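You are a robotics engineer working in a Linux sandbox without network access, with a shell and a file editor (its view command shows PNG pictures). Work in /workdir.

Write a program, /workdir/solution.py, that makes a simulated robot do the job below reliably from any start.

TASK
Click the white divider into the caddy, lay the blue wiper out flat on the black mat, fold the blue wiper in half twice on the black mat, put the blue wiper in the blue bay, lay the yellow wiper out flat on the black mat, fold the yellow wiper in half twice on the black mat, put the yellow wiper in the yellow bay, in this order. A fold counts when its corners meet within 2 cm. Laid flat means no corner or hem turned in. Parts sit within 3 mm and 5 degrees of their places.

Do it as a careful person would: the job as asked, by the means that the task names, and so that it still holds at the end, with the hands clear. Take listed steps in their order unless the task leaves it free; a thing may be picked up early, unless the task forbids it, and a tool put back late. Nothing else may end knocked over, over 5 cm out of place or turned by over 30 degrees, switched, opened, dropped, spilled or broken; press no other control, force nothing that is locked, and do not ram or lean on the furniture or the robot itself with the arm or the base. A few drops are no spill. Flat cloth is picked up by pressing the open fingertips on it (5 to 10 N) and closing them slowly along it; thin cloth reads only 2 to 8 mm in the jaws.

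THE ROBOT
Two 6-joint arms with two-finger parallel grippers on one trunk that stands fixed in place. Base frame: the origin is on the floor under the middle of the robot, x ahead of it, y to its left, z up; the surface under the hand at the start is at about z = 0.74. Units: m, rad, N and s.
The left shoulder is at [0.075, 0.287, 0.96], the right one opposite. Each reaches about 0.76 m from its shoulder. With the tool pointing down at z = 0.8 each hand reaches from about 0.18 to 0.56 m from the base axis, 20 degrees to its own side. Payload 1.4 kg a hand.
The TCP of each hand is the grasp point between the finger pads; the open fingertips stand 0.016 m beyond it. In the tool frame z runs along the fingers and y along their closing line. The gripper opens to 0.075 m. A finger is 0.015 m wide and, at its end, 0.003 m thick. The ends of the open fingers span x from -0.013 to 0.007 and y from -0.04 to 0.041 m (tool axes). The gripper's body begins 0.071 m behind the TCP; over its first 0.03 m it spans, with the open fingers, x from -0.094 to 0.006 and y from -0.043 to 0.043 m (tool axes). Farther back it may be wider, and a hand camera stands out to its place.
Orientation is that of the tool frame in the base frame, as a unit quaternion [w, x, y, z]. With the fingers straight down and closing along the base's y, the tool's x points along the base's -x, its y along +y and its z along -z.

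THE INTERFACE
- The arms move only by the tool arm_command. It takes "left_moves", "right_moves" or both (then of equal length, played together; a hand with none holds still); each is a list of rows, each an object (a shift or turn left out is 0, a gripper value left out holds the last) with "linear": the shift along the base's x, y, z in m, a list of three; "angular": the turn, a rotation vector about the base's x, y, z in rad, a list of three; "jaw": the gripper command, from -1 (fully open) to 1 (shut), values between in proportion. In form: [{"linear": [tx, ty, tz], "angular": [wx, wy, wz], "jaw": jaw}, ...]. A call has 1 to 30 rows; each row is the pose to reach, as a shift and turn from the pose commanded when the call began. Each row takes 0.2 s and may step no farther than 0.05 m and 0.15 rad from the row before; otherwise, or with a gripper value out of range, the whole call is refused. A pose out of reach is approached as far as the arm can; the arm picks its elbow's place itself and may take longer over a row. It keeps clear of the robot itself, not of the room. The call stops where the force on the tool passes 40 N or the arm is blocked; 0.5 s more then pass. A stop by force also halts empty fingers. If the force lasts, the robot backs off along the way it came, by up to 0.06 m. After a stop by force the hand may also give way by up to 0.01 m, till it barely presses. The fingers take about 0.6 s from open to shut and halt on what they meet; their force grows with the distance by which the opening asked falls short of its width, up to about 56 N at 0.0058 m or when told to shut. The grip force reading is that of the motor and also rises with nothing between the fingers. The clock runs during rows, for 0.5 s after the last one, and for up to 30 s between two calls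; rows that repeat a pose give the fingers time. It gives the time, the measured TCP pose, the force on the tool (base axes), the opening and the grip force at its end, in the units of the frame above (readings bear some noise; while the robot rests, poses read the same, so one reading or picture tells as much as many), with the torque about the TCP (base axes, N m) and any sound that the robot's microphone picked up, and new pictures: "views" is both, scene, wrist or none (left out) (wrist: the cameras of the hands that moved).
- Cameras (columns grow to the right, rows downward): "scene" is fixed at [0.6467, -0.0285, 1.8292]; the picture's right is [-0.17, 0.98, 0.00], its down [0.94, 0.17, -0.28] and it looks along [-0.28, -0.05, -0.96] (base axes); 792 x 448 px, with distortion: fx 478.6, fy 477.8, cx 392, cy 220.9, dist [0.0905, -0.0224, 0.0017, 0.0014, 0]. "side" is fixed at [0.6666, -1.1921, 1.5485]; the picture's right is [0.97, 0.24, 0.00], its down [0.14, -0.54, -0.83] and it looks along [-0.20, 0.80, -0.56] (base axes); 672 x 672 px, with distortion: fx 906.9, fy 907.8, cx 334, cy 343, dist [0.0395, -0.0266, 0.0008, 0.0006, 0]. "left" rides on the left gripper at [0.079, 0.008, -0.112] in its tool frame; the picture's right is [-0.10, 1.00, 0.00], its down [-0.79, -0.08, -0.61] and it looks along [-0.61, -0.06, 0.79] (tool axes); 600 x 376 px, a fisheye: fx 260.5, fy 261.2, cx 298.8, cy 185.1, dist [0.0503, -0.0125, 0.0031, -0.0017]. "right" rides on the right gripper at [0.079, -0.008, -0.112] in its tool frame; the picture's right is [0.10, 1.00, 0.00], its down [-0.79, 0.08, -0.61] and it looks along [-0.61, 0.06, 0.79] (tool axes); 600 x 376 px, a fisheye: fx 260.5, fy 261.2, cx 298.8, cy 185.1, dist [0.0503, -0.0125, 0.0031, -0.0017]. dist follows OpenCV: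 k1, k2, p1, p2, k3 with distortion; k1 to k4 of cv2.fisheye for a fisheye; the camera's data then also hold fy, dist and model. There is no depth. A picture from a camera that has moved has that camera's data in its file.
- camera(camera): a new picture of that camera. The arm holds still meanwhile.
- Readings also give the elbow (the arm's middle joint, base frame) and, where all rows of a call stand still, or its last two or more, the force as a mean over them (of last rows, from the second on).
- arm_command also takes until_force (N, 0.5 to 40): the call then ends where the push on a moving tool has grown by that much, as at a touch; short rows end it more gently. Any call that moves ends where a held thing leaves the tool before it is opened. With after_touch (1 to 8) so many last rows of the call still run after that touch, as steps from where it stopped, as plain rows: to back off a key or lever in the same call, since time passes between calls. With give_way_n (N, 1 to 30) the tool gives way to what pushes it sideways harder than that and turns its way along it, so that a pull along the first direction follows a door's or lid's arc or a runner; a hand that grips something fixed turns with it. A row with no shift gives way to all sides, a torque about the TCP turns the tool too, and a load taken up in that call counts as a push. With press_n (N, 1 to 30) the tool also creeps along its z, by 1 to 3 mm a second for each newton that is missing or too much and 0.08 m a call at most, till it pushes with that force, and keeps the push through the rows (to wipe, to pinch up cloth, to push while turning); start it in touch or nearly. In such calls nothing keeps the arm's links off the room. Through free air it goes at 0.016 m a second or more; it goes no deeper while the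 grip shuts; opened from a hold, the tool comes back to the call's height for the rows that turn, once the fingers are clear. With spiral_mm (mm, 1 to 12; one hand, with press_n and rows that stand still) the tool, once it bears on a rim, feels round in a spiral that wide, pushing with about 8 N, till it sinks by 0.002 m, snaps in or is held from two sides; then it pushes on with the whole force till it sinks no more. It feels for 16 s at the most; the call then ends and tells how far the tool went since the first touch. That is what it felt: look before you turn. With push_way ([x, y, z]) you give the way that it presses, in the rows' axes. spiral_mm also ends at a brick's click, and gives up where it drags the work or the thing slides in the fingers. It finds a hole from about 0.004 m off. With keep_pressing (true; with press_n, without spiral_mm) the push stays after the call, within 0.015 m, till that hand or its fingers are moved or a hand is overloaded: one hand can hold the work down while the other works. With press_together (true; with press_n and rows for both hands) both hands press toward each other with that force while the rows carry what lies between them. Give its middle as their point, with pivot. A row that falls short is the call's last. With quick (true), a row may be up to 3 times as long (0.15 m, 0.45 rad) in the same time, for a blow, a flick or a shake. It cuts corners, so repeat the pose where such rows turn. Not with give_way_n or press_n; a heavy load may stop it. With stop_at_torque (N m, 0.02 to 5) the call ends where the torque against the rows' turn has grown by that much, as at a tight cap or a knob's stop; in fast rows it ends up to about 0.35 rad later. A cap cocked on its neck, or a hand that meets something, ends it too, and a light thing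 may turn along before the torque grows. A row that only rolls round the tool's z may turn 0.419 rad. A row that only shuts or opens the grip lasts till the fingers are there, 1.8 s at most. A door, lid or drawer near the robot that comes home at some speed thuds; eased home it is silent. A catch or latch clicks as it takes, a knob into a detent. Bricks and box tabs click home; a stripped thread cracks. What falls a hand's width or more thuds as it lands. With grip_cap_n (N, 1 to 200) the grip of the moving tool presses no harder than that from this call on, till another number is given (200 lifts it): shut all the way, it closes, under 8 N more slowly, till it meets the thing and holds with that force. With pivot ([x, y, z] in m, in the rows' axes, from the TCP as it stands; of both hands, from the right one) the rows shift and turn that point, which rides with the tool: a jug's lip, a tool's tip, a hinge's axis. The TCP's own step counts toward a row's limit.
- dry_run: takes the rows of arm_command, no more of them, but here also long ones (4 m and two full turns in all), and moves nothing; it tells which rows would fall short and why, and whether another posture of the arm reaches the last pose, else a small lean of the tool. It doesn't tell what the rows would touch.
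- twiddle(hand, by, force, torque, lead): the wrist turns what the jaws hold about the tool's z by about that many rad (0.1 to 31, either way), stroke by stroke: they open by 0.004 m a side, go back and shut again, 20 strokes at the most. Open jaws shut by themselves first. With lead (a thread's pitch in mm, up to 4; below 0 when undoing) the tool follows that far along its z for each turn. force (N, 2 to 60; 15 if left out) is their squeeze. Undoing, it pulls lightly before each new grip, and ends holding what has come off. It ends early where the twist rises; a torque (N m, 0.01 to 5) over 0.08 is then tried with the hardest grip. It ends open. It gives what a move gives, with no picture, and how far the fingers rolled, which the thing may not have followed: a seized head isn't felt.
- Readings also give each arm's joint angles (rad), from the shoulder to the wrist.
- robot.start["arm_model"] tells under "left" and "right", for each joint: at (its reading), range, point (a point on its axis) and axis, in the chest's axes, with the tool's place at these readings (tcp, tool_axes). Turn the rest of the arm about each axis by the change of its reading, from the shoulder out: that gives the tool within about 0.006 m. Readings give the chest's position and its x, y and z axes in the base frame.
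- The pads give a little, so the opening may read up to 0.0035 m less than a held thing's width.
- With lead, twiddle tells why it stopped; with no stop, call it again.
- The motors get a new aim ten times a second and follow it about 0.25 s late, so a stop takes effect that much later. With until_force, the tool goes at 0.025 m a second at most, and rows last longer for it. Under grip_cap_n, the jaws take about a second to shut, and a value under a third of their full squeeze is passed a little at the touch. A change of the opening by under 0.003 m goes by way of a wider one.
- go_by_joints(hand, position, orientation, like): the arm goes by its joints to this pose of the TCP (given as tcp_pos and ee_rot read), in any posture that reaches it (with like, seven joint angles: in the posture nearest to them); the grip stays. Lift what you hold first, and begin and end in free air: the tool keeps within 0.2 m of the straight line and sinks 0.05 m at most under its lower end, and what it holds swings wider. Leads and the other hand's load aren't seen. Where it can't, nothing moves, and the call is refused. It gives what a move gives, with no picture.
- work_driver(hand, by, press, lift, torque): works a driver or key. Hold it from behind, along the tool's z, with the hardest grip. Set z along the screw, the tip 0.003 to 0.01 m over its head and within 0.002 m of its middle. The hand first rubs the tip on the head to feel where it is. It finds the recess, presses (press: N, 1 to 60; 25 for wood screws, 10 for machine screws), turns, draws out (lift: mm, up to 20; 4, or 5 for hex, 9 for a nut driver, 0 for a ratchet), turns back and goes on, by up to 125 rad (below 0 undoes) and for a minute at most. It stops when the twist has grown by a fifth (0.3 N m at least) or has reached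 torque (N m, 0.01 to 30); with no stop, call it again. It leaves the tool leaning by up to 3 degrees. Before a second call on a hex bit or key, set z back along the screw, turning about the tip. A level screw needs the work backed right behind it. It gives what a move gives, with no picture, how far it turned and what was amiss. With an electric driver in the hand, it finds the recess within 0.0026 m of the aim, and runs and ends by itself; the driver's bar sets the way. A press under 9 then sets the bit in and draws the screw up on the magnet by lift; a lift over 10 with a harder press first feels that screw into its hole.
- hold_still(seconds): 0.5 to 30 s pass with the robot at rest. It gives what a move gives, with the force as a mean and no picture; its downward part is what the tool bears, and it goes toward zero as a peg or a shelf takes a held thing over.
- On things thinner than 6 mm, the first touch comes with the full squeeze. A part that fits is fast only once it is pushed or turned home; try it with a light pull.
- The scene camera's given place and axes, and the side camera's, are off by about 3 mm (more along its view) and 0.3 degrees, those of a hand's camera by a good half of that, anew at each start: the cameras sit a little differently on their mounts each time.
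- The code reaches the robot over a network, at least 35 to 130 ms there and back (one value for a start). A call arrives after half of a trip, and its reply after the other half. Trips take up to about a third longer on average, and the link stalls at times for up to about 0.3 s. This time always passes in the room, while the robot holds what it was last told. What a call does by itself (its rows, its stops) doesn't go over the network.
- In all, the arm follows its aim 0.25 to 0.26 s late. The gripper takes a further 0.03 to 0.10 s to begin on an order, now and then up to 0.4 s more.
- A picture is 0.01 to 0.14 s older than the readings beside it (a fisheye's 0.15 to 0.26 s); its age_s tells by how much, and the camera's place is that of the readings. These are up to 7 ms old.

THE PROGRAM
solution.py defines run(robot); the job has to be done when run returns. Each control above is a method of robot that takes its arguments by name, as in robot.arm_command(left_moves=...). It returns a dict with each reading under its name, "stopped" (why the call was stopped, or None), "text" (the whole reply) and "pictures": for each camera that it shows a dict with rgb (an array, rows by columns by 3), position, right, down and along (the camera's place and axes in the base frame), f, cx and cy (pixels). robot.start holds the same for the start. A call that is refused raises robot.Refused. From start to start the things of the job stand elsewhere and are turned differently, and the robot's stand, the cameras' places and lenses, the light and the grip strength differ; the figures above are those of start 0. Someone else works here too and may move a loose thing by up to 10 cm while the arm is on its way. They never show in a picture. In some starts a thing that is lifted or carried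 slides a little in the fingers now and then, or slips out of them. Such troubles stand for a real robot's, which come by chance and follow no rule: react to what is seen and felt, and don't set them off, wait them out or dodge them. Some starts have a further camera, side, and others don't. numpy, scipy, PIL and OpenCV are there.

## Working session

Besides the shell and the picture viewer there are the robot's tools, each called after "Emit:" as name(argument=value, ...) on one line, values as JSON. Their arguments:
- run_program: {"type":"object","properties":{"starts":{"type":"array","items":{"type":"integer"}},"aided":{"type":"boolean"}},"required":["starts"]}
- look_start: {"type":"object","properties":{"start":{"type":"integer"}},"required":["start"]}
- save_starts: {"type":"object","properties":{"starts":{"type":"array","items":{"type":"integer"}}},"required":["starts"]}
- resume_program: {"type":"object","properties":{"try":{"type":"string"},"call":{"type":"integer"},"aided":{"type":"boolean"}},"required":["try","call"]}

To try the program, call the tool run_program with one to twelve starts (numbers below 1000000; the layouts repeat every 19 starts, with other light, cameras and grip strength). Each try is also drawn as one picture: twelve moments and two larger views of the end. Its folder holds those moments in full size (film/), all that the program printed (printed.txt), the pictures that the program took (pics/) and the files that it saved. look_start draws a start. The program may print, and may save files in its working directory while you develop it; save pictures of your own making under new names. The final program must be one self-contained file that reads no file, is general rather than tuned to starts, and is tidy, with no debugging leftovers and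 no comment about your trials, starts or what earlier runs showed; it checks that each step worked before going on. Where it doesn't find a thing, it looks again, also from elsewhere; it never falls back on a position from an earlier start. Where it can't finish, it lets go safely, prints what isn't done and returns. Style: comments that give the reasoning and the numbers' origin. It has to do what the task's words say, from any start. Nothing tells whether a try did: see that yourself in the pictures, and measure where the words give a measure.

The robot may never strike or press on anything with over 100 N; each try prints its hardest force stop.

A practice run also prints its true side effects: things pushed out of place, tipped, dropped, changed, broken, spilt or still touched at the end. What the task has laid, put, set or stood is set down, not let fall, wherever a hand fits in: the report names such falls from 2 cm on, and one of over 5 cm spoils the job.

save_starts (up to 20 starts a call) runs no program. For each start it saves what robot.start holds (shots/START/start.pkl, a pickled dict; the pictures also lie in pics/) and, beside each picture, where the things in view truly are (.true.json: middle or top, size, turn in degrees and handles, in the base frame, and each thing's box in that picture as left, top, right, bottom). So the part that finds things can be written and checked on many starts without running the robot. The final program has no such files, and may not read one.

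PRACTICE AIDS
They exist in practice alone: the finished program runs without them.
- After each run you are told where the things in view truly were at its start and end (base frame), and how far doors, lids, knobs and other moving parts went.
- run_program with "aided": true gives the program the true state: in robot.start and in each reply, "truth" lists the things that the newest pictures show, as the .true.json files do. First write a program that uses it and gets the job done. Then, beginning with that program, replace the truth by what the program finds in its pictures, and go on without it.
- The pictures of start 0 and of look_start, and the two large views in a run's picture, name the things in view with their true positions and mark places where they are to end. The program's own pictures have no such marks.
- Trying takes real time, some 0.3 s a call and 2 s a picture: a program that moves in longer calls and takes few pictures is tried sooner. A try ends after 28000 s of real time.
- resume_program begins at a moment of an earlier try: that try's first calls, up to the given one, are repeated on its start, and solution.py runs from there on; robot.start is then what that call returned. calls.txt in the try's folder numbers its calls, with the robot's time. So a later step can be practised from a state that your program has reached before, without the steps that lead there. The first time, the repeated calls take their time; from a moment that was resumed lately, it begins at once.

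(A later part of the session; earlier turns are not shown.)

```bash
cd /workdir && cat parts/80_fold.py; cat parts/85_stow.py
```

```text
class PinchFold(Handling):
    """Lift the flat wiper by the middles of its side hems: its halves then hang equally long."""

    def run(self):
        quad = Quad(self.see())
        DEBUG("flat", self, quad)
        middles = {"left": quad.corners[2:].mean(0), "right": quad.corners[:2].mean(0)}
        across = heading(middles["left"] - middles["right"])
        self.pinch({name: self.hand[name].pose(
            self.surface(middles[name] - SIDE[name] * MARGIN * toward(across)),
            across - 90 - 90 * SIDE[name], 15) for name in HANDS},
            {name: [(quad.corners[i], quad.outs[i]) for i in ends] for name, ends in zip(HANDS, ((2, 3), (0, 1)))})
        drop = WIPER_SIDE / 2 - 0.01
        crease = self.on_mat(SecondFold.PLACE - [0.02, 0, 0], WIPER_SIDE / 2, WIPER_SIDE)
        crease[0] -= WIPER_SIDE / 4 - 0.01

        def path(*stations):
            return {name: [self.hand[name].leaning(
                crease + [ahead, SIDE[name] * (WIPER_SIDE / 2 - MARGIN + 0.004), height],
                tool(-90 * SIDE[name], 15)) for ahead, height in stations] for name in HANDS}

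        self.arms.rise(HANDS, 0.06, speed=0.08)
        self.carry(path((drop - 0.03, drop + 0.025), (drop + 0.12, drop + 0.02)), speed=0.08, rest=4)
        DEBUG("hung1", self)
        self.carry(path((drop + 0.04, drop - 0.012), (drop - 0.02, drop - 0.04), (0.02, 0.014),
                        (0, 0.007)), speed=0.07)
        self.let_go(HANDS, 0.035)
        self.check()

    def check(self):
        """Corners that miss each other by 2 cm lengthen the strip by that, or widen it by half."""
        quad = Quad(self.see())
        print("TEST fold1", round(self.outline.share, 3), (quad.sides * 1e3).round(), (quad.bluntness * 1e3).round(), round(quad.waviness * 1e3))
        DEBUG("fold1", self, quad)
        across = 2 * (quad.sides[::2].max() - WIPER_SIDE / 2 + PLY)
        need(np.hypot(max(across, 0), quad.sides[1] - WIPER_SIDE) < 0.02 and self.outline.share > 0.45,
             "the corners of the first fold do not meet")


class Fold(Handling):
    """Hang the cloth from its near end, lay its lower half down, and come back with the upper.

    So the held end stays the same side up, and the hands can see the corners that they aim for.
    """

    BITE, FORCE = BITE, 8
    TILT = dict.fromkeys(HANDS, 15)
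    INSET = dict.fromkeys(HANDS, MARGIN)
    AIM = np.zeros(3)  # where the held corners are to end, from the lying ones

    def fold(self, quad, middle):
        self.take(quad)
        ends = self.lay_lower_half(quad, rectangle(middle, WIPER_SIDE / 2, quad.sides[3], 0)[[3, 0]])
        self.lay_upper_half(ends + self.AIM)
        self.iron(ends + self.AIM)

    def spot(self, name, corner, angle, ahead, height):
        return at(corner, MAT_Z) + spun([ahead, -SIDE[name] * self.INSET[name], height], angle)

    def path(self, ends, *stations, roll=0):
        angle = heading(ends[0] - ends[1]) - 90
        return {name: [self.hand[name].leaning(self.spot(name, end, angle, *station), lean(
            tool(angle - 90 * SIDE[name], self.TILT[name]), angle, roll)) for station in stations]
            for name, end in zip(HANDS, ends)}

    def take(self, quad):
        self.scoop({name: Scoop(self.spot(name, quad.corners[i], quad.angle, self.BITE, PLY),
                                quad.angle + 180, quad.angle - 90 * SIDE[name], self.TILT[name],
                                self.BITE) for name, i in zip(HANDS, (3, 0))}, force=self.FORCE,
                   marks={name: (quad.corners[i], quad.outs[i]) for name, i in zip(HANDS, (3, 0)) if self.PLIES == 1 or name == "right"})
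        DEBUG("held", self, quad)

    def lay_lower_half(self, quad, ends):
        """Gives the lying corners, for the left and the right hand."""
        arms, half, drop = self.arms, WIPER_SIDE / 2, WIPER_SIDE - self.BITE
        arms.rise(HANDS, 0.02, speed=0.06)
        above = quad.middle[0] - ends[0][0] - 0.03
        self.carry(self.path(ends, (above, 0.13), (above, drop + 0.03), (-0.1, drop + 0.025)),
                   speed=0.08, rest=5)
        DEBUG("hung", self)
        self.carry(self.path(ends, (-0.08, drop - 0.005), (-0.02, drop - 0.04), (0.04, drop - 0.06),
                             (half + 0.015, drop - half + 0.015), (half - 0.02, drop - half + 0.005)),
                   speed=0.07, views="wrist")
        arms.settle(HANDS)
        seen = []
        for name, end in zip(HANDS, ends):
            cam = arms.look(name)
            seen.append(corner_in(cam, self.colour, end, 135 * SIDE[name]))
            DEBUG("free", self, cam, name, seen[-1])
        across = unit(seen[0] - seen[1]) * quad.sides[3]
        right = seen[1] if self.PLIES > 1 else (seen[0] + seen[1] - across) / 2
        return np.array([right + across, right])

    def lay_upper_half(self, ends):
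        arms, ahead = self.arms, self.BITE
        self.carry(self.path(ends, (ahead + 0.03, 0.065), (ahead + 0.004, 0.035),
                             (ahead, P["low"] + self.PLIES * PLY), roll=P["roll"]), speed=0.06, rest=2)
        DEBUG("down", self)
        arms.play({name: [(tip + turn.apply([0, gap / 2 * np.sign(-turn.as_matrix()[0, 1]), 0]), turn, gap)
                          for gap in np.linspace(0, self.BITE, 6)[[1, 2, 3, 4, 5, 5]]]
                   for name, (tip, turn) in arms.commanded.items()})
        arms.rise(HANDS, HOVER - 0.02)
        DEBUG("open", self)

    def iron(self, ends):
        """Press flat the humps that the grips have left."""
        self.arms.move(self.path(ends, (0.6 * self.BITE, 0.05), (0.6 * self.BITE, 2 * self.PLIES * PLY)),
                       speed=0.05, gap=0.005)
        self.arms.stay(HANDS, [None] * 4, press_n=6)
        self.arms.rise(HANDS, HOVER)


class FirstFold(Fold):
    AIM = np.array([0.0, -0.008, 0])

    def run(self):
        quad = Quad(self.see())
        DEBUG("flat", self, quad)
        self.fold(quad, self.on_mat(SecondFold.PLACE - [0.02, 0, 0], WIPER_SIDE / 2 + 0.1, WIPER_SIDE))
        PinchFold.check(self)


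class SecondFold(Fold):
    PLIES = 2
    PLACE = np.array([0.44, -0.03, MAT_Z])  # here both hands reach all of it
    BITE, FORCE = 0.05, 12
    # The grippers' bodies stick out toward each other: their tilts must add up to 50 degrees.
    TILT = {"left": 38, "right": 15}
    INSET = {"left": MARGIN, "right": 0.02}
    AIM = np.array([0.0, 0.0, 0])

    def run(self):
        quad = self.line_up()
        half = WIPER_SIDE / 2
        self.fold(quad, self.on_mat(at((0.42, quad.middle[1]), MAT_Z), half + 0.1, half))
        self.check()

    def line_up(self):
        """Turn the strip to lie ahead, with its open side on the right."""
        wish = np.maximum(self.PLACE, self.bench.mat - [1, 0.04, 1])  # room beside the caddy
        place = self.on_mat(wish, WIPER_SIDE, WIPER_SIDE / 2)
        sense = P["sense"]
        for _ in range(4):
            quad = Quad(self.see())
            angle = quad.angle + sense * 90 * (quad.sides[1] > quad.sides[0])
            DEBUG("strip", self, quad)
            if abs(angle) < 7 and np.all(abs(quad.middle - place) < (0.025, 0.03, 1)):
                return quad
            spots = quad.middle + spun([[0.08 * sense - 0.01, 0.04, 0], [-0.08 * sense - 0.01, -0.04, 0]], angle)
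            self.turn(quad.middle, place, spots, -angle)
        raise Trouble("the strip cannot be turned")

    def check(self):
        quad = Quad(self.see())
        DEBUG("fold2", self, quad)
        need(quad.sides.max() < P["most"] and self.outline.share > 0.2, "the corners of the second fold do not meet")


P = dict(low=0.007, roll=20, most=0.158, tries=5, shear=0.0, sense=1, sbite=0.031, aside=0.0, towz=0.03, over=0.06, end=0.065)




class ShakeOut(Handling):
    """Undo a poor fold: hung from a corner of its top ply, the wiper falls open."""

    def run(self):
        hand, drop = self.hand["right"], WIPER_SIDE * 2 ** 0.5 - 0.05
        quad = Quad(self.see())
        # After either fold, the far right corner is one of the cloth's own.
        spot = quad.corners[1] + 0.05 * unit(quad.middle - quad.corners[1])
        self.pinch({"right": hand.pose(self.surface(spot) + PLY * UP, hand.bearing(spot), 10)})
        middle = self.on_mat(LayFlat.PLACE, WIPER_SIDE, WIPER_SIDE)

        def path(*stations):
            places = [middle + [0, aside, height] for aside, height in stations]
            return {"right": [hand.pose(place, hand.bearing(place), 10) for place in places]}

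        self.arms.rise(["right"], 0.06)
        self.carry(path((0.05, 0.2), (0.12, drop + 0.02)), rest=5)
        DEBUG("shaken", self)
        self.carry(path((0.1, drop - 0.08), (-0.12, 0.04), (-0.15, LayFlat.RELEASE)), speed=0.1)
        self.let_go(["right"])


class Stow(Handling):
    """Tow the folded wiper by its second crease over the caddy's wall: so it cannot fall open."""

    PLIES = 4
    HOLD = 0.0  # this opening holds the crease with about 5 N and does not shift its plies

    def __init__(self, work, colour):
        super().__init__(work, colour)
        self.crease = 0  # the heading in which the second crease lies from the wiper's middle
        self.bay = self.way = None

    def run(self):
        bench = self.bench
        bench.empty_bays.remove(self.colour)
        for _ in range(10):
            cam = self.work.overview()
            bench.find_caddy(cam)
            self.bay, self.way = bench.bay(self.colour), wrap(bench.caddy_angle, 180) - 90
            self.outline, overhang = Outline.find(cam, bench, self.colour), self.overhang(cam)
            DEBUG("stow", self, cam, overhang)
            if not overhang and not self.outline:
                return
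            try:
                if overhang:
                    self.free(overhang)
                else:
                    self.tow(Quad(self.outline))
            except Trouble as trouble:
                print(f"Putting the {self.colour} wiper away: {trouble}; trying again.")
                self.let_go(["right"], 0.04)
        raise Trouble("it is not inside its bay")

    def overhang(self, cam):
        """How far the cloth reaches back over the wall that it is towed across; 0 if it is off it."""
        view = TopView(cam, self.bay - 0.25, self.bay + 0.25, CADDY_RIM_Z, 0.002)
        points = view.points[morph(cloth_mask(view, self.colour), cv2.MORPH_OPEN, 2)]
        back = (self.bay - points) @ toward(self.way) - CADDY_SIZE[1] / 2
        return back.max() if np.sum((back > 0.004) & (back < 0.01)) > 5 else 0

    def free(self, overhang):
        """Slide cloth that lies across the wall off it, to the side on which most of it lies."""
        wall, inside = -CADDY_SIZE[1] / 2, WIPER_SIDE / 2 - overhang
        stroke = (wall + inside - 0.04, 0.05) if inside > 0.06 else (wall - overhang + 0.02, -0.26)
        self.outline = None
        self.slide({"right": self.bay + np.outer(stroke, toward(self.way))})

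    def tow(self, quad):
        hand, way = self.hand["right"], toward(self.way)
        self.crease += wrap(quad.angle - self.crease, 90)
        edge = quad.corners[np.argsort(quad.corners @ toward(self.crease))[2:]].mean(0)
        pin = self.surface(edge - P["sbite"] * toward(self.crease) + P["aside"] * toward(self.crease - 90))
        bay = self.bay + P["aside"] * toward(self.way - 90)
        # It swings round behind the hand like a trailer, on a curve that leaves along the
        # crease's heading and ends square to the wall.
        gate = bay - 0.17 * way
        knots = np.array([pin, pin + 0.06 * toward((self.crease + self.way) / 2 - 20), gate - 0.05 * way, gate])
        poses = [(at(np.array([(1 - t) ** 3, 3 * t * (1 - t) ** 2, 3 * t * t * (1 - t), t ** 3]) @ knots,
                     MAT_Z + P["towz"]), mix(self.crease, self.way, min(1.3 * t, 1)) + 90) for t in np.linspace(0, 1, 8)]
        # Lifted by the time it gets to the wall, the crease goes on nearly to the far wall.
        poses += [(at(bay + ahead * way, CADDY_FLOOR_Z + height), self.way + 90) for ahead, height in
                  ((-0.11, P["over"]), (-0.03, P["over"]), (0.03, 0.04), (P["end"], 0.018))]
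        tilt = max(need(hand.least_tilt(*pose), "the bay is out of reach") for pose in poses)
        print("TEST tow tilt", tilt)
        self.scoop({"right": Scoop(pin - 3 * PLY * UP, self.crease, poses[0][1], tilt, P["sbite"])}, self.HOLD)
        poses = [(place, tool(yaw, tilt)) for place, yaw in poses]
        self.carry({"right": poses[:-3]}, speed=0.06, views="wrist")
        self.crease = self.way
        self.arms.look("right")
        DEBUG("wall", self)
        self.carry({"right": poses[-3:]}, speed=0.06, rest=2)
        DEBUG("in", self)
        self.let_go(["right"], 0.03)


def fold_neatly(work, colour):
    for _ in range(P.get("tries", 5)):
        LayFlat(work, colour).run()
        try:
            FirstFold(work, colour).run()
            return SecondFold(work, colour).run()
        except Trouble as trouble:
            print(f"Folding the {colour} wiper: {trouble}; starting over.")
        shake = ShakeOut(work, colour)
        for _ in range(3):
            shake.put_down()
            try:
                shake.run()
                break
            except Trouble as trouble:
                print(f"Unfolding the {colour} wiper: {trouble}.")
    raise Trouble("its corners do not meet")


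def run(robot):
    steps = [("click the divider in", lambda: DividerStep(work).run())]
    for colour in BAYS:
        steps += [(f"lay out and fold the {colour} wiper", lambda c=colour: fold_neatly(work, c)),
                  (f"put the {colour} wiper in its bay", lambda c=colour: Stow(work, c).run())]
    work = None
    try:
        work = Workplace(robot)
        while steps:
            steps[0][1]()
            print("Done:", steps.pop(0)[0])
    except (Trouble, robot.Refused) as trouble:
        print(f"Giving up: {trouble}. Not done: {'; '.join(name for name, _ in steps)}.")
        if work:
            Handling(work, None).put_down()
            work.park()
```

```bash
cd /workdir && cat parts/75_flat.py; cat dev.py; cat solution.py; cat build.py
```

```text
class LayFlat(Handling):
    """Hang the wiper from the two ends of a hem, draw it out over the mat, and smooth it."""

    # Between the hands, and so far out that they can face each other clear of the trunk.
    PLACE = np.array([0.435, -0.03, MAT_Z])
    RELEASE = 0.028  # let go this high, a held hem has room to uncurl; the rest lies already
    HEMS = ([2, 1], [3, 0])  # the far and the near one, by the left and right hand's corners
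    PAIRS = (*HEMS, [2, 0], [3, 1])

    def __init__(self, work, colour):
        super().__init__(work, colour)
        self.place = None
        self.best_share = 0
        self.tried = []  # outward headings of the hems that have been hung to no avail
        self.curled, self.unrolled = None, False  # the corners that are to be ironed next
        self.passes = self.squarings = 0

    def run(self):
        for _ in range(40):
            quad = Quad(self.see())
            self.place = self.on_mat(self.PLACE, WIPER_SIDE + 0.03, WIPER_SIDE + 0.01)
            print("TEST quad", round(self.outline.share, 3), (quad.sides * 1e3).round(), (quad.bluntness * 1e3).round(), round(quad.waviness * 1e3), round(quad.angle), round(quad.shear * 1e3))
            try:
                if self.outline.share < 0.85 or quad.waviness > 0.025:
                    self.spread()
                elif self.smooth(quad):
                    return
            except Trouble as trouble:
                print(f"Laying the {self.colour} wiper flat: {trouble}; trying again.")
                self.put_down()
        raise Trouble("it does not lie flat")

    def spread(self):
        """Hang it from the likeliest hem, or first tow that hem to where both hands reach it."""
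        self.curled, self.unrolled, self.squarings = None, False, 0
        if self.outline.share > self.best_share + 0.08:
            self.best_share, self.tried = self.outline.share, []
        options = []
        for doubt, first, second in self.outline.hems()[:6]:
            held, out = self.hem_grips(first, second), heading(second.tip - first.tip) - 90
            effort = 6 if not held else sum(grip.tilt + 80 - abs(yaw)
                                            for grip, yaw, _ in held.values()) / 70
            repeats = sum(abs(wrap(out - before)) < 45 for before in self.tried)
            options.append((doubt + effort + 7 * repeats, first, second, held, out))
        _, first, second, held, out = min(need(options or None, "no hem shows"),
                                          key=lambda option: option[0])
        if held:
            turned = self.hang(held) - out
        elif norm(self.outline.middle - self.place) < 0.1 and abs(wrap(out, 180)) > 30:
            turned = self.swivel(-wrap(out, 180))
        else:
            turned = self.tow(first, second)
        self.tried = [before + turned for before in self.tried + [out] * bool(held)]

    def smooth(self, quad):
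        """Whether the opened wiper lies flat and square. If not, it gets the stroke it needs.

        A corner that has been gripped tends to roll under. Stroked outward it would roll on, so
        the cloth is first drawn away from it, which unrolls it, and only then is it pressed flat.
        """
        blunt = quad.bluntness.max() > min(quad.bluntness.min() + 0.012, 0.025)
        slack = WIPER_SIDE - quad.sides.min() > 0.009 or quad.waviness > 0.012
        if not self.curled and (blunt or slack or not self.lies_on_mat(quad)):
            self.passes += 1
            worst = np.argmax(quad.bluntness - (quad.sides + np.roll(quad.sides, 1)) / 2)
            farthest = norm(quad.corners - self.place, axis=1).argmax()
            self.curled = [worst] if blunt and self.passes % 2 else self.HEMS[farthest in (0, 3)]
        if self.passes > 3:
            self.spread()
        elif self.curled:
            drawn = next(pair for pair in self.PAIRS if all(
                i not in self.curled and {(i + 1) % 4, (i - 1) % 4} & {*self.curled} for i in pair))
            away = unit(quad.middle - quad.corners[self.curled].mean(0))
            if self.unrolled:
                pair = next(pair for pair in self.PAIRS if not {*pair} & {*drawn})
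                square = rectangle(quad.middle, WIPER_SIDE, WIPER_SIDE, quad.angle)
                shift = (quad.corners - square)[drawn].mean(0) - 0.006 * away
                self.stroke(quad, pair, square + shift)
                self.curled = None
            else:
                short = 0.035 - (self.place - quad.middle) @ away
                self.stroke(quad, drawn, rectangle(self.place + max(short, 0.01) * away,
                                                   WIPER_SIDE + 0.005, WIPER_SIDE + 0.005, 0))
            self.unrolled = not self.unrolled
        elif abs(quad.shear - P["shear"]) > 0.007 and self.squarings < 3:
            # The weave shears easily and stays so: stretch the shorter diagonal.
            self.squarings += 1
            stretch = 1 + abs(quad.shear - P["shear"]) / 2 / WIPER_SIDE
            self.stroke(quad, self.PAIRS[2 + int(quad.shear > P["shear"])], mix(quad.middle, quad.corners, stretch))
        else:
            return True
        return False

    def stroke(self, quad, pair, goals):
        """Slide two corners to their goals, pressing so near the tips that these are ironed."""
        paths, marks = {}, {}
        for name, i in zip(HANDS, pair):
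            spot, shift = quad.corners[i] - 0.024 * toward(quad.outs[i]), at(goals[i] - quad.corners[i], 0)
            # Rubbing on the mat, the soft arm stays behind by up to a centimetre.
            paths[name] = [spot, spot + shift + unit(shift) * min(0.003 + norm(shift), 0.01)]
            marks[name] = quad.corners[i], quad.outs[i]
        print("TEST smooth", pair, ((goals - quad.corners)[pair, :2] * 1e3).round().tolist())
        self.slide(paths, marks=marks)

    def corner_grips(self, name, corner, tilts=(10, 20, 30)):
        """The scoops with which a hand can take a corner: over either edge, or over its tip."""
        for skew, bite, aside in ((-45, BITE, -0.016), (0, 0.036, 0), (45, BITE, 0.016)):
            out = corner.inward + 180 + skew
            pin = self.surface(corner.tip - toward(out) * bite + toward(out + 90) * aside)
            if self.bench.ground(pin + toward(out) * (bite + 0.02)) < self.bench.ground(pin):
                continue  # the sweeping finger would catch on the mat's edge
            for yaw, least in itertools.product((wrap(out + 90), wrap(out - 90)), tilts):
                tilt = self.hand[name].least_tilt(pin + toward(out) * 0.033, yaw, least)
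                if tilt is not None:
                    yield Scoop(pin, out, yaw, tilt, bite)

    def hem_grips(self, first, second):
        """For each hand (scoop, yaw once spread, distance from its corner along the hem), or None."""
        ends = sorted([(first, first.inward - 45), (second, second.inward + 45)],
                      key=lambda end: -end[0].tip[1])
        if ends[0][0].tip[1] - ends[1][0].tip[1] < 0.1:
            return None
        options = [[(grip, wrap(grip.yaw - hem - 90 * SIDE[name]),
                     (grip.pin - corner.tip) @ toward(hem))
                    for grip in self.corner_grips(name, corner)
                    if -1 < wrap(grip.yaw - hem) * SIDE[name] < 91]
                   for name, (corner, hem) in zip(HANDS, ends)]
        pairs = [pair for pair in itertools.product(*options)
                 if hands_apart(grip.shut for grip, _, _ in pair)]
        # Hands that face each other hold the cloth in its own plane, so it hangs without pleats.
        best = min(pairs, key=lambda pair: sum(grip.tilt - abs(yaw) for grip, yaw, _ in pair),
                   default=None)
        return best and dict(zip(HANDS, best))

    def hang(self, held):
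        grips = {name: grip for name, (grip, _, _) in held.items()}
        left, right = (grips[name].pin for name in HANDS)
        way = toward(0 if np.cross(left - right, self.outline.middle - right)[2] > 0 else 180)
        drop = WIPER_SIDE - 0.02  # what hangs below the fingertips
        end = self.place + way * (drop - WIPER_SIDE / 2 + 0.015)

        def path(*stations):
            return {name: [self.hand[name].leaning(
                end + toward(90 * SIDE[name]) * (WIPER_SIDE / 2 - used) - way * back + UP * height,
                tool(yaw, 10)) for back, height in stations] for name, (_, yaw, used) in held.items()}

        print("TEST hang", [(round(yaw), round(grip.tilt)) for grip, yaw, _ in held.values()])
        self.scoop(grips)
        self.carry({name: self.hand[name].leaning(grip.pin + 0.05 * UP, grip.shut[1])
                    for name, grip in grips.items()}, speed=0.1)
        above = (end - self.outline.middle) @ way
        self.carry(path((above, 0.15), (above, drop + 0.03), (drop + 0.04, drop + 0.012)), speed=0.1,
                   rest=4)
        DEBUG("hung", self)
        self.carry(path((drop - 0.02, drop - 0.016), (0.03, 0.04), (0, self.RELEASE)), speed=0.08)
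        self.let_go(HANDS)
        self.curled, self.passes = self.HEMS[int(way[0] < 0)], 0
        return heading(way)

    def swivel(self, angle):
        """Turn it where it lies, pressing at the two ends of a line through its middle."""
        outline = self.outline
        inner = outline.view.points[outline.depth > 0.6 * min(outline.depth.max(), 0.04)]
        spots = [inner[norm(inner - outline.middle - side * 0.1 * toward(90 - angle / 2),
                            axis=1).argmin()] for side in (1, -1)]
        print("TEST swivel", round(angle))
        self.turn(outline.middle, self.place, spots, angle)
        return angle

    def tow(self, first, second):
        """Tow it by one corner, so that the hem trails across the mat between the hands."""
        options, middle = [], self.outline.middle
        goals = TopView.grid(self.place - 0.15, self.place + 0.151, MAT_Z, 0.03).reshape(-1, 3)
        for (corner, other), name in itertools.product(((first, second), (second, first)), HANDS):
            # The middle follows like a trailer, whose angle to the course dies away on a tractrix.
            pull, length = heading(corner.tip - middle), norm(corner.tip - middle) + 0.03
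            askew = wrap(heading((goals - corner.tip).T) - pull)
            turns = askew - 2 * np.degrees(np.arctan(np.tan(np.radians(askew / 2)) * np.exp(
                -norm(goals - corner.tip, axis=1) / length)))
            ends = goals - [length * toward(pull + turn) for turn in turns]
            costs = (np.abs(wrap(heading(corner.tip - other.tip) + turns - 90, 180))
                     + 500 * norm(ends - self.place, axis=1) + 2 * np.maximum(np.abs(askew) - 60, 0))
            for grip in self.corner_grips(name, corner, (10,)):
                for i in np.argsort(costs)[:25]:
                    tilt = self.hand[name].least_tilt(goals[i], grip.yaw + turns[i])
                    if tilt is not None:
                        skew = abs(wrap(grip.out - corner.inward - 180))
                        options.append((costs[i] + grip.tilt + (tilt + skew) / 2, name, grip,
                                        goals[i], turns[i]))
                        break
        _, name, grip, goal, turn = min(need(options or None, "no corner is within reach"),
                                        key=lambda option: option[0])
        print("TEST tow", name, round(grip.yaw), round(grip.tilt), goal[:2], round(turn))
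        self.scoop({name: grip})
        self.carry({name: [self.hand[name].pose(mix(grip.pin, goal, share ** 2) + 0.02 * UP,
                                                grip.yaw + share * turn)
                           for share in np.linspace(0, 1, 4)]}, speed=0.1)
        self.let_go([name])
        return turn


"""Development layer: loads the parts, logs to log.txt, keeps the truth."""
import glob, time, os, re, builtins, pickle, traceback
for _f in sorted(glob.glob('/workdir/parts/*.py')): exec(compile(open(_f).read(),_f,'exec'))
A=np.array
np.set_printoptions(suppress=True,linewidth=200,precision=4)
_log=None
def print(*a):
    global _log
    if _log is None: _log=open('log.txt','w')
    builtins.print(*a,file=_log,flush=True)
TRUTH={}
class Spy:
    def __init__(s,robot): s.r=robot; s.start=robot.start; s.Refused=robot.Refused; s.n=0; s.t=robot.start.get('t',0); s.keep(robot.start)
    def keep(s,r):
        for x in r.get('truth',[]): TRUTH[x['name']]=x
    def __getattr__(s,name):
        def f(**kw):
            t0=time.time(); r=getattr(s.r,name)(**kw); s.n+=1; s.keep(r)
            if name=='arm_command':
                who='/'.join(x.name for x in traceback.extract_stack()[:-1] if x.name not in('play','g','<module>','_run_code','_run_module_as_main','run','move'))[-26:]
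                o=''
                for h in HANDS:
                    if h+'_moves' in kw: o+=' | %s %s F%s gap %.1f g%.0f'%(h[0],r[h+'_tcp_pos'],r.get(h+'_mean force',r[h+'_force']),r[h+'_finger_gap']*1e3,r[h+'_grasp_force'])
                print('#%d %s t%.0f(+%.1f)'%(s.n,who,r['t'],r['t']-s.t)+o); s.t=r['t']
                for l in r['text'].split('\n'):
                    if not l.startswith(('t:','left_','right_','chest','left joints','right joints','stops so far')): print('      >>',l[:170])
            return r
        return f
_learn=Hand.learn
def learn(s,tip,turn,e,sp):
    g=s.error(tip,turn); _learn(s,tip,turn,e,sp); n=s.error(tip,turn)
    print('   look',s.name[0],np.degrees(n[:3]).round(1),(n[3:]*1e3).round(1),'change',np.degrees(n[:3]-g[:3]).round(1),((n-g)[3:]*1e3).round(1),'sd %.1f'%(np.sqrt(np.diag(sp)[3:].max())*1e3))
Hand.learn=learn
def guard(f):
    def g(robot):
        try: f(Spy(robot))
        except Exception: print(traceback.format_exc()); builtins.print('EXC')
    return g
def seed(): return int(re.search(r'start(\d+)',os.getcwd()).group(1))
def own(name): return A(TRUTH[name+' wiper']['own_corners'])
def show(n):
    t=TRUTH.get(n+' wiper')
    if t: print('   TRUTH',n,t['own_corners'],t['lies_open'],t['top_z'])
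_n=[0]
def save(im,label=''):
    im=np.ascontiguousarray(np.clip(im,0,255).astype(np.uint8)); cv2.putText(im,label,(4,im.shape[0]-6),0,0.45,(255,255,255),1)
    _n[0]+=1; cv2.imwrite('s%03d.png'%_n[0],im[:,:,::-1]); print('SNAP',_n[0],label)
import json
def d_mask(f,name):
    v=(f[...,2]-f[...,0])/(f[...,2]+f[...,0]+20); return v>0.25 if name=='blue' else v<-0.38
def runno(): return int(re.search(r'(\d+)_start',os.getcwd()).group(1))
def must(ok):
    if not ok: raise Trouble('short')
def fix_start(robot):
    if 'arm_model' not in robot.start: robot.start['arm_model']=pickle.load(open('/workdir/shots/%d/start.pkl'%(seed()%19),'rb'))['arm_model']
def spread(C): return max(norm(A(p)-q) for p in C for q in C)*1e3
HOOK={}
def DEBUG(what,s,*a):
    if what in HOOK: HOOK[what](s,*a)
LAST=[None]; _ov=Workplace.overview
def ov(s): LAST[0]=_ov(s); return LAST[0]
Workplace.overview=ov
def rec(s,label,im=None,**kw):
    t=TRUTH.get('%s wiper'%s.colour); _n[0]+=1; d=dict(i=_n[0],l=label,col=s.colour,call=s.arms.robot.n,t=s.arms.reply['t'],gap=[s.arms.gap(h) for h in HANDS],sq=[s.arms.squeeze(h) for h in HANDS],**kw)
    if t: d.update(C=A(t['own_corners'])+s.bench.mat-TRUTH['black mat']['top'],open=t['lies_open'],top=t['top_z'])
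    if im is not None: d['im']='p%03d.jpg'%_n[0]; cv2.imwrite(d['im'],np.clip(im,0,255).astype(np.uint8)[...,::-1],[1,92])
    with open('rec.jsonl','a') as f: f.write(json.dumps(d,default=lambda x:np.round(x,4).tolist())+'\n')
    print('REC',_n[0],label)
def keep(s,c,label):
    pickle.dump((dict(c,rgb=np.clip(c['rgb'],0,255).astype(np.uint8)),dict(TRUTH),s.bench.__dict__),open('k%03d_%s_%s.pkl'%(_n[0],s.colour,label),'wb'))
def top(s,m=None,r=0.25,px=300):
    m=s.bench.mat+[0,0.03+0.15*(s.outline is not None and s.outline.middle[1]>s.bench.mat[1]+0.2),0] if m is None else m
    v=TopView(LAST[0],m-r,m+r,0.746,2*r/px); im=np.clip(v.rgb,0,255).astype(np.uint8)
    if s.colour+' wiper' in TRUTH:
        for p in own(s.colour)+s.bench.mat-TRUTH['black mat']['top']: cv2.circle(im,tuple(np.round(v.cell(p)).astype(int)),1,(255,0,0),-1)
    return im
_see=Handling.see
def see(s):
    o=_see(s)
    if isinstance(s,(LayFlat,ShakeOut)): q=Quad(o); rec(s,'see',top(s),share=o.share,sides=q.sides,blunt=q.bluntness,wav=q.waviness,Q=q.corners); keep(s,LAST[0],'see')
    return o
Handling.see=see
def quadrec(l,r): return lambda s,q:(rec(s,l,top(s,q.middle,r),share=s.outline.share,sides=q.sides,blunt=q.bluntness,wav=q.waviness,Q=q.corners,angle=q.angle),keep(s,LAST[0],l))
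def wrist(l,h='right',crop=np.s_[20:320,130:470]): return lambda s,*a:rec(s,l,s.arms.picture(h)['rgb'][crop]*1.3,tip=s.arms.where(h)[0])
def closeup(s,q):
    quadrec('fold2',0.12)(s,q); a=s.arms; k=q.corners[0]; yaw=q.angle+45
    a.travel({'right':s.hand['right'].pose(at(k+toward(yaw)*0.06,MAT_Z+0.035),yaw,30)},gap=OPEN,views='wrist'); c=a.look('right'); x,y=np.clip(project(c,k),70,[530,300]).astype(int)
    rec(s,'close',cv2.resize(c['rgb'][y-70:y+70,x-70:x+70]*1.3,None,fx=2,fy=2),Q=q.corners); keep(s,c,'close')
def tips(s,c,h): rec(s,'tips_'+h[0],c['rgb'][40:300,120:480]*1.3,tip=c['hand'][0]); h=='right' and keep(s,c,'tips')
_pp={}
def _scooped(s,G):
    for h in G:
        if s.arms.gap(h)<0.0008 or isinstance(s,Stow): rec(s,'scoop_'+h[0],s.arms.picture(h)['rgb'][40:260,190:410]*1.3)
HOOK.update(flat=quadrec('flat',0.19),fold1=quadrec('fold1',0.17),strip=quadrec('strip',0.17),fold2=closeup,tips=tips,ruck=wrist('ruck'),held=lambda s,q:rec(s,'held'),hung2=wrist('hung2'),scooped=_scooped,
    wall=wrist('wall'),stow=lambda s,c,oh:rec(s,'stow',top(s,s.bay+[0,0.15,0],0.28),oh=oh,bay=s.bay))
HOOK['in']=wrist('in')
whole=run
def watch(s,l,target=None):
    """picture from the right hand (and truth)"""
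    c=s.arms.picture('right'); im=c['rgb']
    if target is not None:
        x,y=np.clip(project(c,target),110,[490,266]).astype(int); im=im[y-110:y+110,x-110:x+110]
    rec(s,l,im); res(s,l)
def res(s,l):
    C=own(s.colour)[s.order]; C=spun(C-at(C[0],0.743),-getattr(s,'ang',0)); print('RES %-8s'%l,' | '.join('%4d %4d %3d'%tuple(c) for c in C*1e3),'= %.0f top %.0f open %.2f'%(spread(C),TRUTH[s.colour+' wiper']['top_z']*1e3-743,TRUTH[s.colour+' wiper']['lies_open']))
def order(s):
    C=own(s.colour); i=np.argsort(-C[:,0]); f,n=i[:2],i[2:]; s.order=[*f[np.argsort(-C[f,2])],*n[np.argsort(C[n,2])]]

def stage(l,h='right'): return lambda s,*a:(rec(s,l,s.arms.picture(h)['rgb'][0:300,130:470]),hasattr(s,'order') and res(s,l))
def free(s,cam,h,c):
    x,y=np.clip(project(cam,c),80,[520,296]).astype(int); im=cam['rgb'].copy(); cv2.circle(im,tuple(project(cam,c).round().astype(int)),1,(255,0,0),-1); rec(s,'free_'+h[0],im[y-80:y+80,x-80:x+80],corner=c); keep(s,cam,'free_'+h[0])
    if h=='right' and hasattr(s,'order'): res(s,'free'); print('RES   seen',((c-own(s.colour)[s.order[0]]-s.bench.mat+TRUTH['black mat']['top'])*1e3).round())
def fold2_bed(robot,**kw):
    fix_start(robot); s=SecondFold(Workplace(robot),kw.pop('col','yellow' if seed()==63 else 'blue')); P.update(kw)
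    q=Quad(_see(s)); order(s); res(s,'strip')
    HOOK.update({l:stage(l) for l in('pressed','held','hung','down','open')},free=free)
    s.take(q); s.lay(q); _see(s); rec(s,'end',top(s,s.outline.middle,0.12)); res(s,'end'); return s
dev_see=_see
def nearest(s,c):
    C=own(s.colour)+s.bench.mat-TRUTH['black mat']['top']; return C[norm(C-c,axis=1).argmin()]
def mark(s,cam,h,M,offs):
  for (c,_),off in zip(M,offs):
    if s.colour+' wiper' in TRUTH: t=nearest(s,c+off); print('MARK',h[0],type(s).__name__,((c-t)[:2]*1e3).round(),((c+off-t)[:2]*1e3).round())
    if not isinstance(s,LayFlat): free(s,cam,h,c+off,'mark_')
def free(s,cam,h,c,l='free_'):
    x,y=np.clip(project(cam,c),60,[540,316]).astype(int); im=cam['rgb']*1.3; cv2.circle(im,tuple(project(cam,c).round().astype(int)),1,(255,0,0),-1); rec(s,l+h[0]+str(s.PLIES),im[y-60:y+60,x-60:x+60],corner=c); keep(s,cam,l+h[0]+str(s.PLIES))
def both(l):
    def f(s,*a):
        if isinstance(s,Fold):
            for h in HANDS[s.PLIES-1:]: rec(s,l+'_'+h[0]+str(s.PLIES),s.arms.picture(h)['rgb'][30:270,180:420]*1.3,tip=s.arms.where(h)[0])
    return f
HOOK.update(mark=mark,free=free,held=both('held'),down=both('down'),open=both('open'))
def stow_bed(robot,col='blue',**kw):
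    fix_start(robot); P.update(kw); s=Stow(Workplace(robot),col)
    if col=='yellow': s.bench.empty_bays.remove('blue')
    s.run()
    for r in map(json.loads,open('rec.jsonl')):
        C=A(r['C']); C=spun(C-at(C[0],0.743),0 if r['l'].startswith('scoop') or r['i']==1 else 90); print('RES %-8s'%r['l'],' | '.join('%4d %4d %3d'%tuple(c) for c in C*1e3),'= %.0f top %.0f'%(spread(C),r['top']*1e3-743))
import sys; sys.path.insert(0,'/workdir')
from dev import *
@guard
def run(robot): stow_bed(robot)
"""Concatenate the parts into a self-contained solution.py."""
import glob,re,sys
s=''.join(open(f).read() for f in sorted(glob.glob('/workdir/parts/*.py')))
s=''.join(l for l in s.splitlines(True) if not re.match(r'\s*(print\("TEST|DEBUG\()',l))
s=re.sub(r'\n{4,}','\n\n\n',s).rstrip()+'\n'
open('/workdir/solution.py','w').write(s); compile(s,'s','exec'); print(len(s.splitlines()),'lines; long:',sum(len(l)>100 for l in s.splitlines()))
```

```bash
cd /workdir && cat an.py; cat res; cat tmp/ed.py
```

```text
import json,glob,sys,numpy as np,re,cv2,os
from numpy.linalg import norm
A=np.array
def dirs(*runs): return [d for n in runs for d in sorted(glob.glob('/workdir/runs/%03d_*'%int(n)),key=lambda d:int(d.split('start')[-1]))]
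def recs(d): return [json.loads(l) for l in open(d+'/rec.jsonl')] if os.path.exists(d+'/rec.jsonl') else []
def spread(C): return max(norm(A(p)-q) for p in C for q in C)*1e3
def frame(a): a=np.radians(a); return A([[np.cos(a),-np.sin(a),0],[np.sin(a),np.cos(a),0],[0,0,1]])*1e3
def I(x): return ' '.join('%3d'%v for v in np.round(np.ravel(x)))
def attempts(d):
    """one dict per fold attempt; corner order LF, UF, UN, LN"""
    out=[]
    for r in recs(d):
        if r['l']=='flat':
            C=A(r['C']); c=C-C.mean(0); nr,fr,fl,nl=np.argsort(np.arctan2(c[:,1],c[:,0])); out.append(dict(O=[nr,fr,fl,nl],o=[nr,fr,fl,nl],col=r['col'],s=d.split('start')[-1],d=d,all=[])); out[-1]['O']=[nl,fl,fr,nr]
        if out and out[-1]['col']==r['col']: out[-1][r['l']]=r; out[-1]['all'].append(r)
    return out
def sheet(items,h=200,W=1950):
    rows=[[]]; w=0
    for it in items:
        if it is None:
            if rows[-1]: rows.append([]); w=0
            continue
        f,l=it; im=cv2.imread(f) if isinstance(f,str) else f; im=cv2.resize(im,(im.shape[1]*h//im.shape[0],h),interpolation=cv2.INTER_AREA); cv2.putText(im,l,(2,12),0,0.42,(0,0,0),3); cv2.putText(im,l,(2,12),0,0.42,(255,255,255),1)
        if w+im.shape[1]>W: rows.append([]); w=0
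        rows[-1].append(im); w+=im.shape[1]
    rows=[np.hstack(r) for r in rows if r]; W=max(r.shape[1] for r in rows); cv2.imwrite('/workdir/tmp/a.png',np.vstack([np.pad(r,((0,0),(0,W-r.shape[1]),(0,0))) for r in rows]))
def table(*runs):
    print('start  shear | d far,near e far,near | G ruck,held | end UF UN LN (lat) spread top | sides | stowed')
    for d in dirs(*runs):
        for a in attempts(d):
            C=A(a['flat']['C'])[a['o']]; v=C[2]+C[3]-C[0]-C[1]; v/=norm(v); o='%4s%s@%-3d'%(a['s'],a['col'][0],a['flat']['call'])+I(A([C[2]-C[3],C[1]-C[0]])@v*1e3)
            s=a.get('strip') or a.get('fold1')
            if s:
                B=frame(s['angle']+90*(s['sides'][1]>s['sides'][0])); g=lambda l:A(a[l]['C'])[a['O']]@B; S=A(s['C'])[a['O']]@B; o+=' |'+I(A([S[1]-S[0],S[2]-S[3]]).T[:2])
                G=lambda S:(S[0]-S[1]+S[2]-S[3])[0]
                if 'held' in a: o+=' |'+I([G(g(l)) for l in('ruck','held') if l in a])
                if 'fold2' in a: S=g('fold2'); S=S-S[0]; o+=' |'+I(S[1:,0])+' ('+I(S[1:,1])+') =%3.0f %2.0f |'%(spread(S/1e3),a['fold2']['top']*1e3-743)+I(A(a['fold2']['sides'])*1e3)
                if 'stow' in a: o+=' |'+I([spread(r['C']) for r in a['all'] if r['l']=='stow'][1:])
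            print(o)
def notes(*runs):
    for d in dirs(*runs):
        t=open(d+'/log.txt').read() if os.path.exists(d+'/log.txt') else open(d+'/printed.txt').read(); R=recs(d)
        ev=[re.sub(r' the |; (trying again|starting over)\.| wiper( flat| away)?|Not done.*',' ',l).strip() for l in t.split('\n') if re.match(r'(Laying|Folding|Unfolding|Putting|Divider|Giving|\w*Error)',l)]
        print(d.split('start')[-1],'done',t.count('Done:'),'sees',[sum(r['l']=='see' and r['col']==c for r in R) for c in('blue','yellow')],re.sub(' +',' ','; '.join('%s%s'%(e,' x%d'%ev.count(e) if ev.count(e)>1 else '') for e in dict.fromkeys(ev)))[:260])
def show(run,start,pat='.',h=160,col=''):
    it=[]
    for s in str(start).split(','):
        for d in [d for d in dirs(run) if s=='all' or d.endswith('start'+s.rstrip('by'))]:
            it+=[(d+'/'+r['im'],'%s %s#%d'%(d.split('start')[-1],r['l'],r['call'])) for r in recs(d) if 'im' in r and re.match(pat,r['l']) and (s[-1] not in 'by' or r['col'][0]==s[-1])]+[None]*(s!='all')
    sheet(it,int(h))
def runs(rs,pat='.',h=200):
    it=[]
    for d in dirs(*rs.split(',')): it+=[(d+'/'+r['im'],'%s %s#%d'%(d.split('/')[-1].replace('start',''),r['l'],r['call'])) for r in recs(d) if 'im' in r and re.match(pat,r['l'])]+[None]
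    sheet(it,int(h))
def folds(*runs):
    print('start flat sides shear | fold1 U-L far(al,lat) near | free Ufar-Lfar z | end rel Lfar: Ufar; Lnear; Unear = spread top | sides | stowed')
    for d in dirs(*runs):
        for a in attempts(d):
            C=A(a['flat']['C'])[a['o']]; o='%4s%s@%-3d'%(a['s'],a['col'][0],a['flat']['call'])+I(norm(np.roll(C,-1,0)-C,axis=1)*1e3-285)+' s'+I((norm(C[0]-C[2])-norm(C[1]-C[3]))*707)
            nr,fr,fl,nl=a['o']; z='held_r1' in a; O=[fr,nr,fl,nl] if z else [nl,fl,nr,fr]; o+=' Z' if z else ' M'
            s=a.get('strip') or a.get('fold1')
            if s:
                B=frame(s['angle']+(-90 if z else 90)*(s['sides'][1]>s['sides'][0])); S=A(s['C'])[O]@B; o+='|'+I((S[1]-S[0])[:2])+','+I((S[3]-S[2])[:2])
                g=lambda l:A(a[l]['C'])[O]*1e3
                if 'free_r2' in a: S=g('free_r2'); o+=' |'+I(S[1]-S[0])
                if 'fold2' in a: S=g('fold2'); S=S-[*S[0,:2],743]; o+=' |'+';'.join(I(x) for x in S[1:])+' =%3.0f %2.0f |'%(spread(S/1e3),a['fold2']['top']*1e3-743)+I(A(a['fold2']['sides'])*1e3-140)
                if 'stow' in a: o+=' |'+I([spread(r['C']) for r in a['all'] if r['l']=='stow'][1:])
            print(o)
def flats(*runs):
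    for d in dirs(*runs):
        o=d.split('start')[-1]+': '
        for l in open(d+'/log.txt'):
            if l.startswith('TEST quad'):
                v=[float(x) for x in re.findall(r'-?[\d.]+',l)]; o+='(%d)'%(v[0]*100) if v[0]<0.85 else '(k%d b%d w%d s%d)'%(285-min(v[1:5]),max(v[5:9]),v[9],v[11])
            elif l.startswith('TEST smooth'): o+=''.join(re.findall(r'\d',l.split(']')[0]))
            elif l.startswith(('TEST hang','TEST tow ','TEST swivel')): o+=l[5].upper()
            elif l.startswith('Laying'): o+='!'
            elif re.match(r'REC \d+ flat',l): o+=' // '
        print(o)
def stages(run,start,pat='.'):
    for d in dirs(run):
        for a in attempts(d):
            if a['s']+a['col'][0] in start.split(',') or start=='all':
                for r in a['all']:
                    if re.match(pat,r['l']): print('%s %-9s'%(a['s']+a['col'][0],r['l']),' |'.join(I(c) for c in A(r['C'])[a['o']]*1e3-[0,0,743]),' '.join(k+' '+I(A(r[k])*1e3-[0,0,743]) for k in('corner','tip') if k in r))
if __name__=='__main__':
    os.system('date +%T'); [globals()[f](*sys.argv[2:]) for f in sys.argv[1].split('+')]
#!/bin/bash
for n in "$@"; do for d in /workdir/runs/$(printf %03d $n)_*; do echo $(basename $d); grep -A3 'Traceback' $d/log.txt | tail -1;  grep '^RES\|^   tip\|Trouble\|Error' $d/log.txt; done; done; date +%T
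def sub(f,a,b):
    f='/workdir/parts/'+[x for x in __import__('os').listdir('/workdir/parts') if x.startswith(str(f))][0] if isinstance(f,int) else f
    s=open(f).read(); assert s.count(a)==1,(f,a,s.count(a)); open(f,'w').write(s.replace(a,b))
```

```bash
cd /workdir && sed -n '/^class Stow/,/^def fold_neatly/p' tmp/parts_0040/85_stow.py; python3 an.py table 164 | cut -c1-150
```

```text
class Stow(Handling):
    """Tow the folded wiper by its second crease over the caddy's wall: so it cannot fall open."""

    PLIES = 4
    HOLD = 0.0  # this opening holds the crease with about 5 N and does not shift its plies

    def __init__(self, work, colour):
        super().__init__(work, colour)
        self.crease = 180  # the heading in which the second crease lies from the wiper's middle
        self.bay = self.way = None

    def run(self):
        bench = self.bench
        bench.empty_bays.remove(self.colour)
        for _ in range(10):
            cam = self.work.overview()
            bench.find_caddy(cam)
            self.bay, self.way = bench.bay(self.colour), wrap(bench.caddy_angle, 180) - 90
            self.outline, overhang = Outline.find(cam, bench, self.colour), self.overhang(cam)
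            DEBUG("stow", self, cam, overhang)
            if not overhang and not self.outline:
                return
            try:
                if overhang:
                    self.free(overhang)
                elif self.line_up(Quad(self.outline)):
                    self.tow(Quad(self.outline))
            except Trouble as trouble:
                print(f"Putting the {self.colour} wiper away: {trouble}; trying again.")
                self.let_go(["right"], 0.04)
        raise Trouble("it is not inside its bay")

    def overhang(self, cam):
        """How far the cloth reaches back over the wall that it is towed across; 0 if it is off it."""
        view = TopView(cam, self.bay - 0.25, self.bay + 0.25, CADDY_RIM_Z, 0.002)
        points = view.points[morph(cloth_mask(view, self.colour), cv2.MORPH_OPEN, 2)]
        back = (self.bay - points) @ toward(self.way) - CADDY_SIZE[1] / 2
        return back.max() if np.sum((back > 0.004) & (back < 0.01)) > 5 else 0

    def free(self, overhang):
        """Slide cloth that lies across the wall off it, to the side on which most of it lies."""
        wall, inside = -CADDY_SIZE[1] / 2, WIPER_SIDE / 2 - overhang
        stroke = (wall + inside - 0.04, 0.05) if inside > 0.06 else (wall - overhang + 0.02, -0.26)
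        self.outline = None
        self.slide({"right": self.bay + np.outer(stroke, toward(self.way))})

    def line_up(self, quad):
        """Whether it lies before its bay with the crease ahead. If not, it is slid there."""
        self.crease += wrap(quad.angle - self.crease, 90)
        turn, place = wrap(self.way - self.crease), self.bay - 0.3 * toward(self.way)
        place[0] = min(place[0], 0.52)  # farther out, the hand can no longer turn it
        print("TEST stage", round(turn), quad.middle - place)
        if abs(turn) < 25 and norm(quad.middle - place) < 0.035:
            return True
        # The cloth follows four fifths of the hand's turn. It is turned first, near the robot,
        # since a hand that reaches far must lean straight outward.
        pivot = np.minimum(mix(quad.middle, place, 0.5), [0.45, 1, 1])
        twist = np.clip(turn / 0.8, -100, 100)
        self.slide({"right": [*np.linspace(quad.middle, pivot, 6), place]},
                   np.array([*np.linspace(-0.8, 0.2, 6), 0.2]) * twist, gap=0.07)
        self.crease += 0.8 * twist
        return False

    def tow(self, quad):
        hand, way = self.hand["right"], toward(self.way)
        edge = quad.corners[np.argsort(quad.corners @ toward(self.crease))[2:]].mean(0)
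        pin = self.surface(edge - 0.031 * toward(self.crease))
        # Lifted by the time it gets to the wall, the crease goes on nearly to the far wall.
        stations = [at(self.bay + ahead * way, CADDY_FLOOR_Z + height) for ahead, height in
                    ((-0.12, 0.068), (0.03, 0.068), (0.045, 0.036), (0.058, 0.015))]
        stations[1] -= 0.06 * way
        stations[2] -= 0.015 * way
        poses = [(pin, wrap(self.crease + 90)), *((place, self.way + 90) for place in stations)]
        tilt = max(need(hand.least_tilt(*pose), "the bay is out of reach") for pose in poses)
        print("TEST tow tilt", tilt)
        self.scoop({"right": Scoop(pin - 3 * PLY * UP, self.crease, poses[0][1], tilt, 0.031)}, self.HOLD)
        poses = [(place, tool(yaw, tilt)) for place, yaw in poses]
        self.carry({"right": poses[1]}, speed=0.06, views="wrist")
        self.arms.look("right")
        DEBUG("wall", self)
        self.carry({"right": poses[2:]}, speed=0.06)
        DEBUG("in", self)
        self.let_go(["right"], 0.04)


def fold_neatly(work, colour):
00:59:15
start  shear | d far,near e far,near | G ruck,held | end UF UN LN (lat) spread top | sides | stowed
 100b@62  -4  -1 | -3  -2  -3  -3 |  4  13 |-15 -11  -3 ( -6   3   7) = 18 26 |142 149 145 143 | 19  19
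 100y@186 -8  -6 |-21 -16 -42  -6
 100y@272  1   8 | -4   5 -10   4 | 13  20 |-16 -26 -13 (-13 -11 -18) = 29 26 |148 142 141 144 | 30  20
 102b@45 -11 -14 | -9  -7  -4  -4 | 12  14 |-19  -5   0 (  3  18  24) = 28 25 |146 162 148 139 | 18  39  34
 102y@155 -7   3 | -2   1   0   2 |  9  13 |  2 -41  -1 (  7  30   9) = 56 26 |132 150 143 146 | 65  66  15
 103b@55 -13  -2 |-18 -12 -26  -3 | 15  33 |-39 -21 -16 (-25 -14  -8) = 46 31 |162 149 150 139 | 37  38  36
 103y@156  7   9 |  4   9  -3   0 |  5  12 | -1  -4  14 ( -3   4   9) = 21 16 |154 150 140 140 | 19  37
 105b@69  -7  -5 | -6  -6   0  -1 |  2  10 |-14 -33 -27 (  0 -23 -18) = 40 18 |162 141 143 135 | 41  42  45
 105y@154 18  16 |  5   9  -4   3 |  6   7 |  1 -22 -14 ( -4  39  58) = 64 24 |111 168 140 137 | 56  54
 106b@59   6   6 |  1   3  -3  -7 |  5  25 |-15 -20  -1 ( -8 -12   2) = 24 30 |154 144 142 145 | 41  42  41
 106y@158  2  -1 | -7  -6  -7  17 |  3   6 |-17 -18 -18 (-13  12  -8) = 29 27 |155 159 141 142 | 23  30
 109b@45 -15 -15 |-10  -7   2  -3 |  4  13 |-17 -36 -30 ( -3 -21 -17) = 41 21 |158 144 139 138 | 44  69  56
 109y@133 -2  -6 | -8  -4  13  12 |  5  11 |-16 -22 -14 ( 12   2  -6) = 22 26 |148 145 131 146 | 49  38
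 110b@65  -9  -7 | -6  -3  -1   2 |  8  24 |-28 -24 -16 ( -8  -5  -2) = 29 28 |167 145 138 146 | 28  31  31  22
 110y@160 -9 -17 | -5 -13   0 -16 | -4   3 |-19 -20 -17 ( -5 -11   5) = 26 23 |153 147 143 149 | 42  28
```

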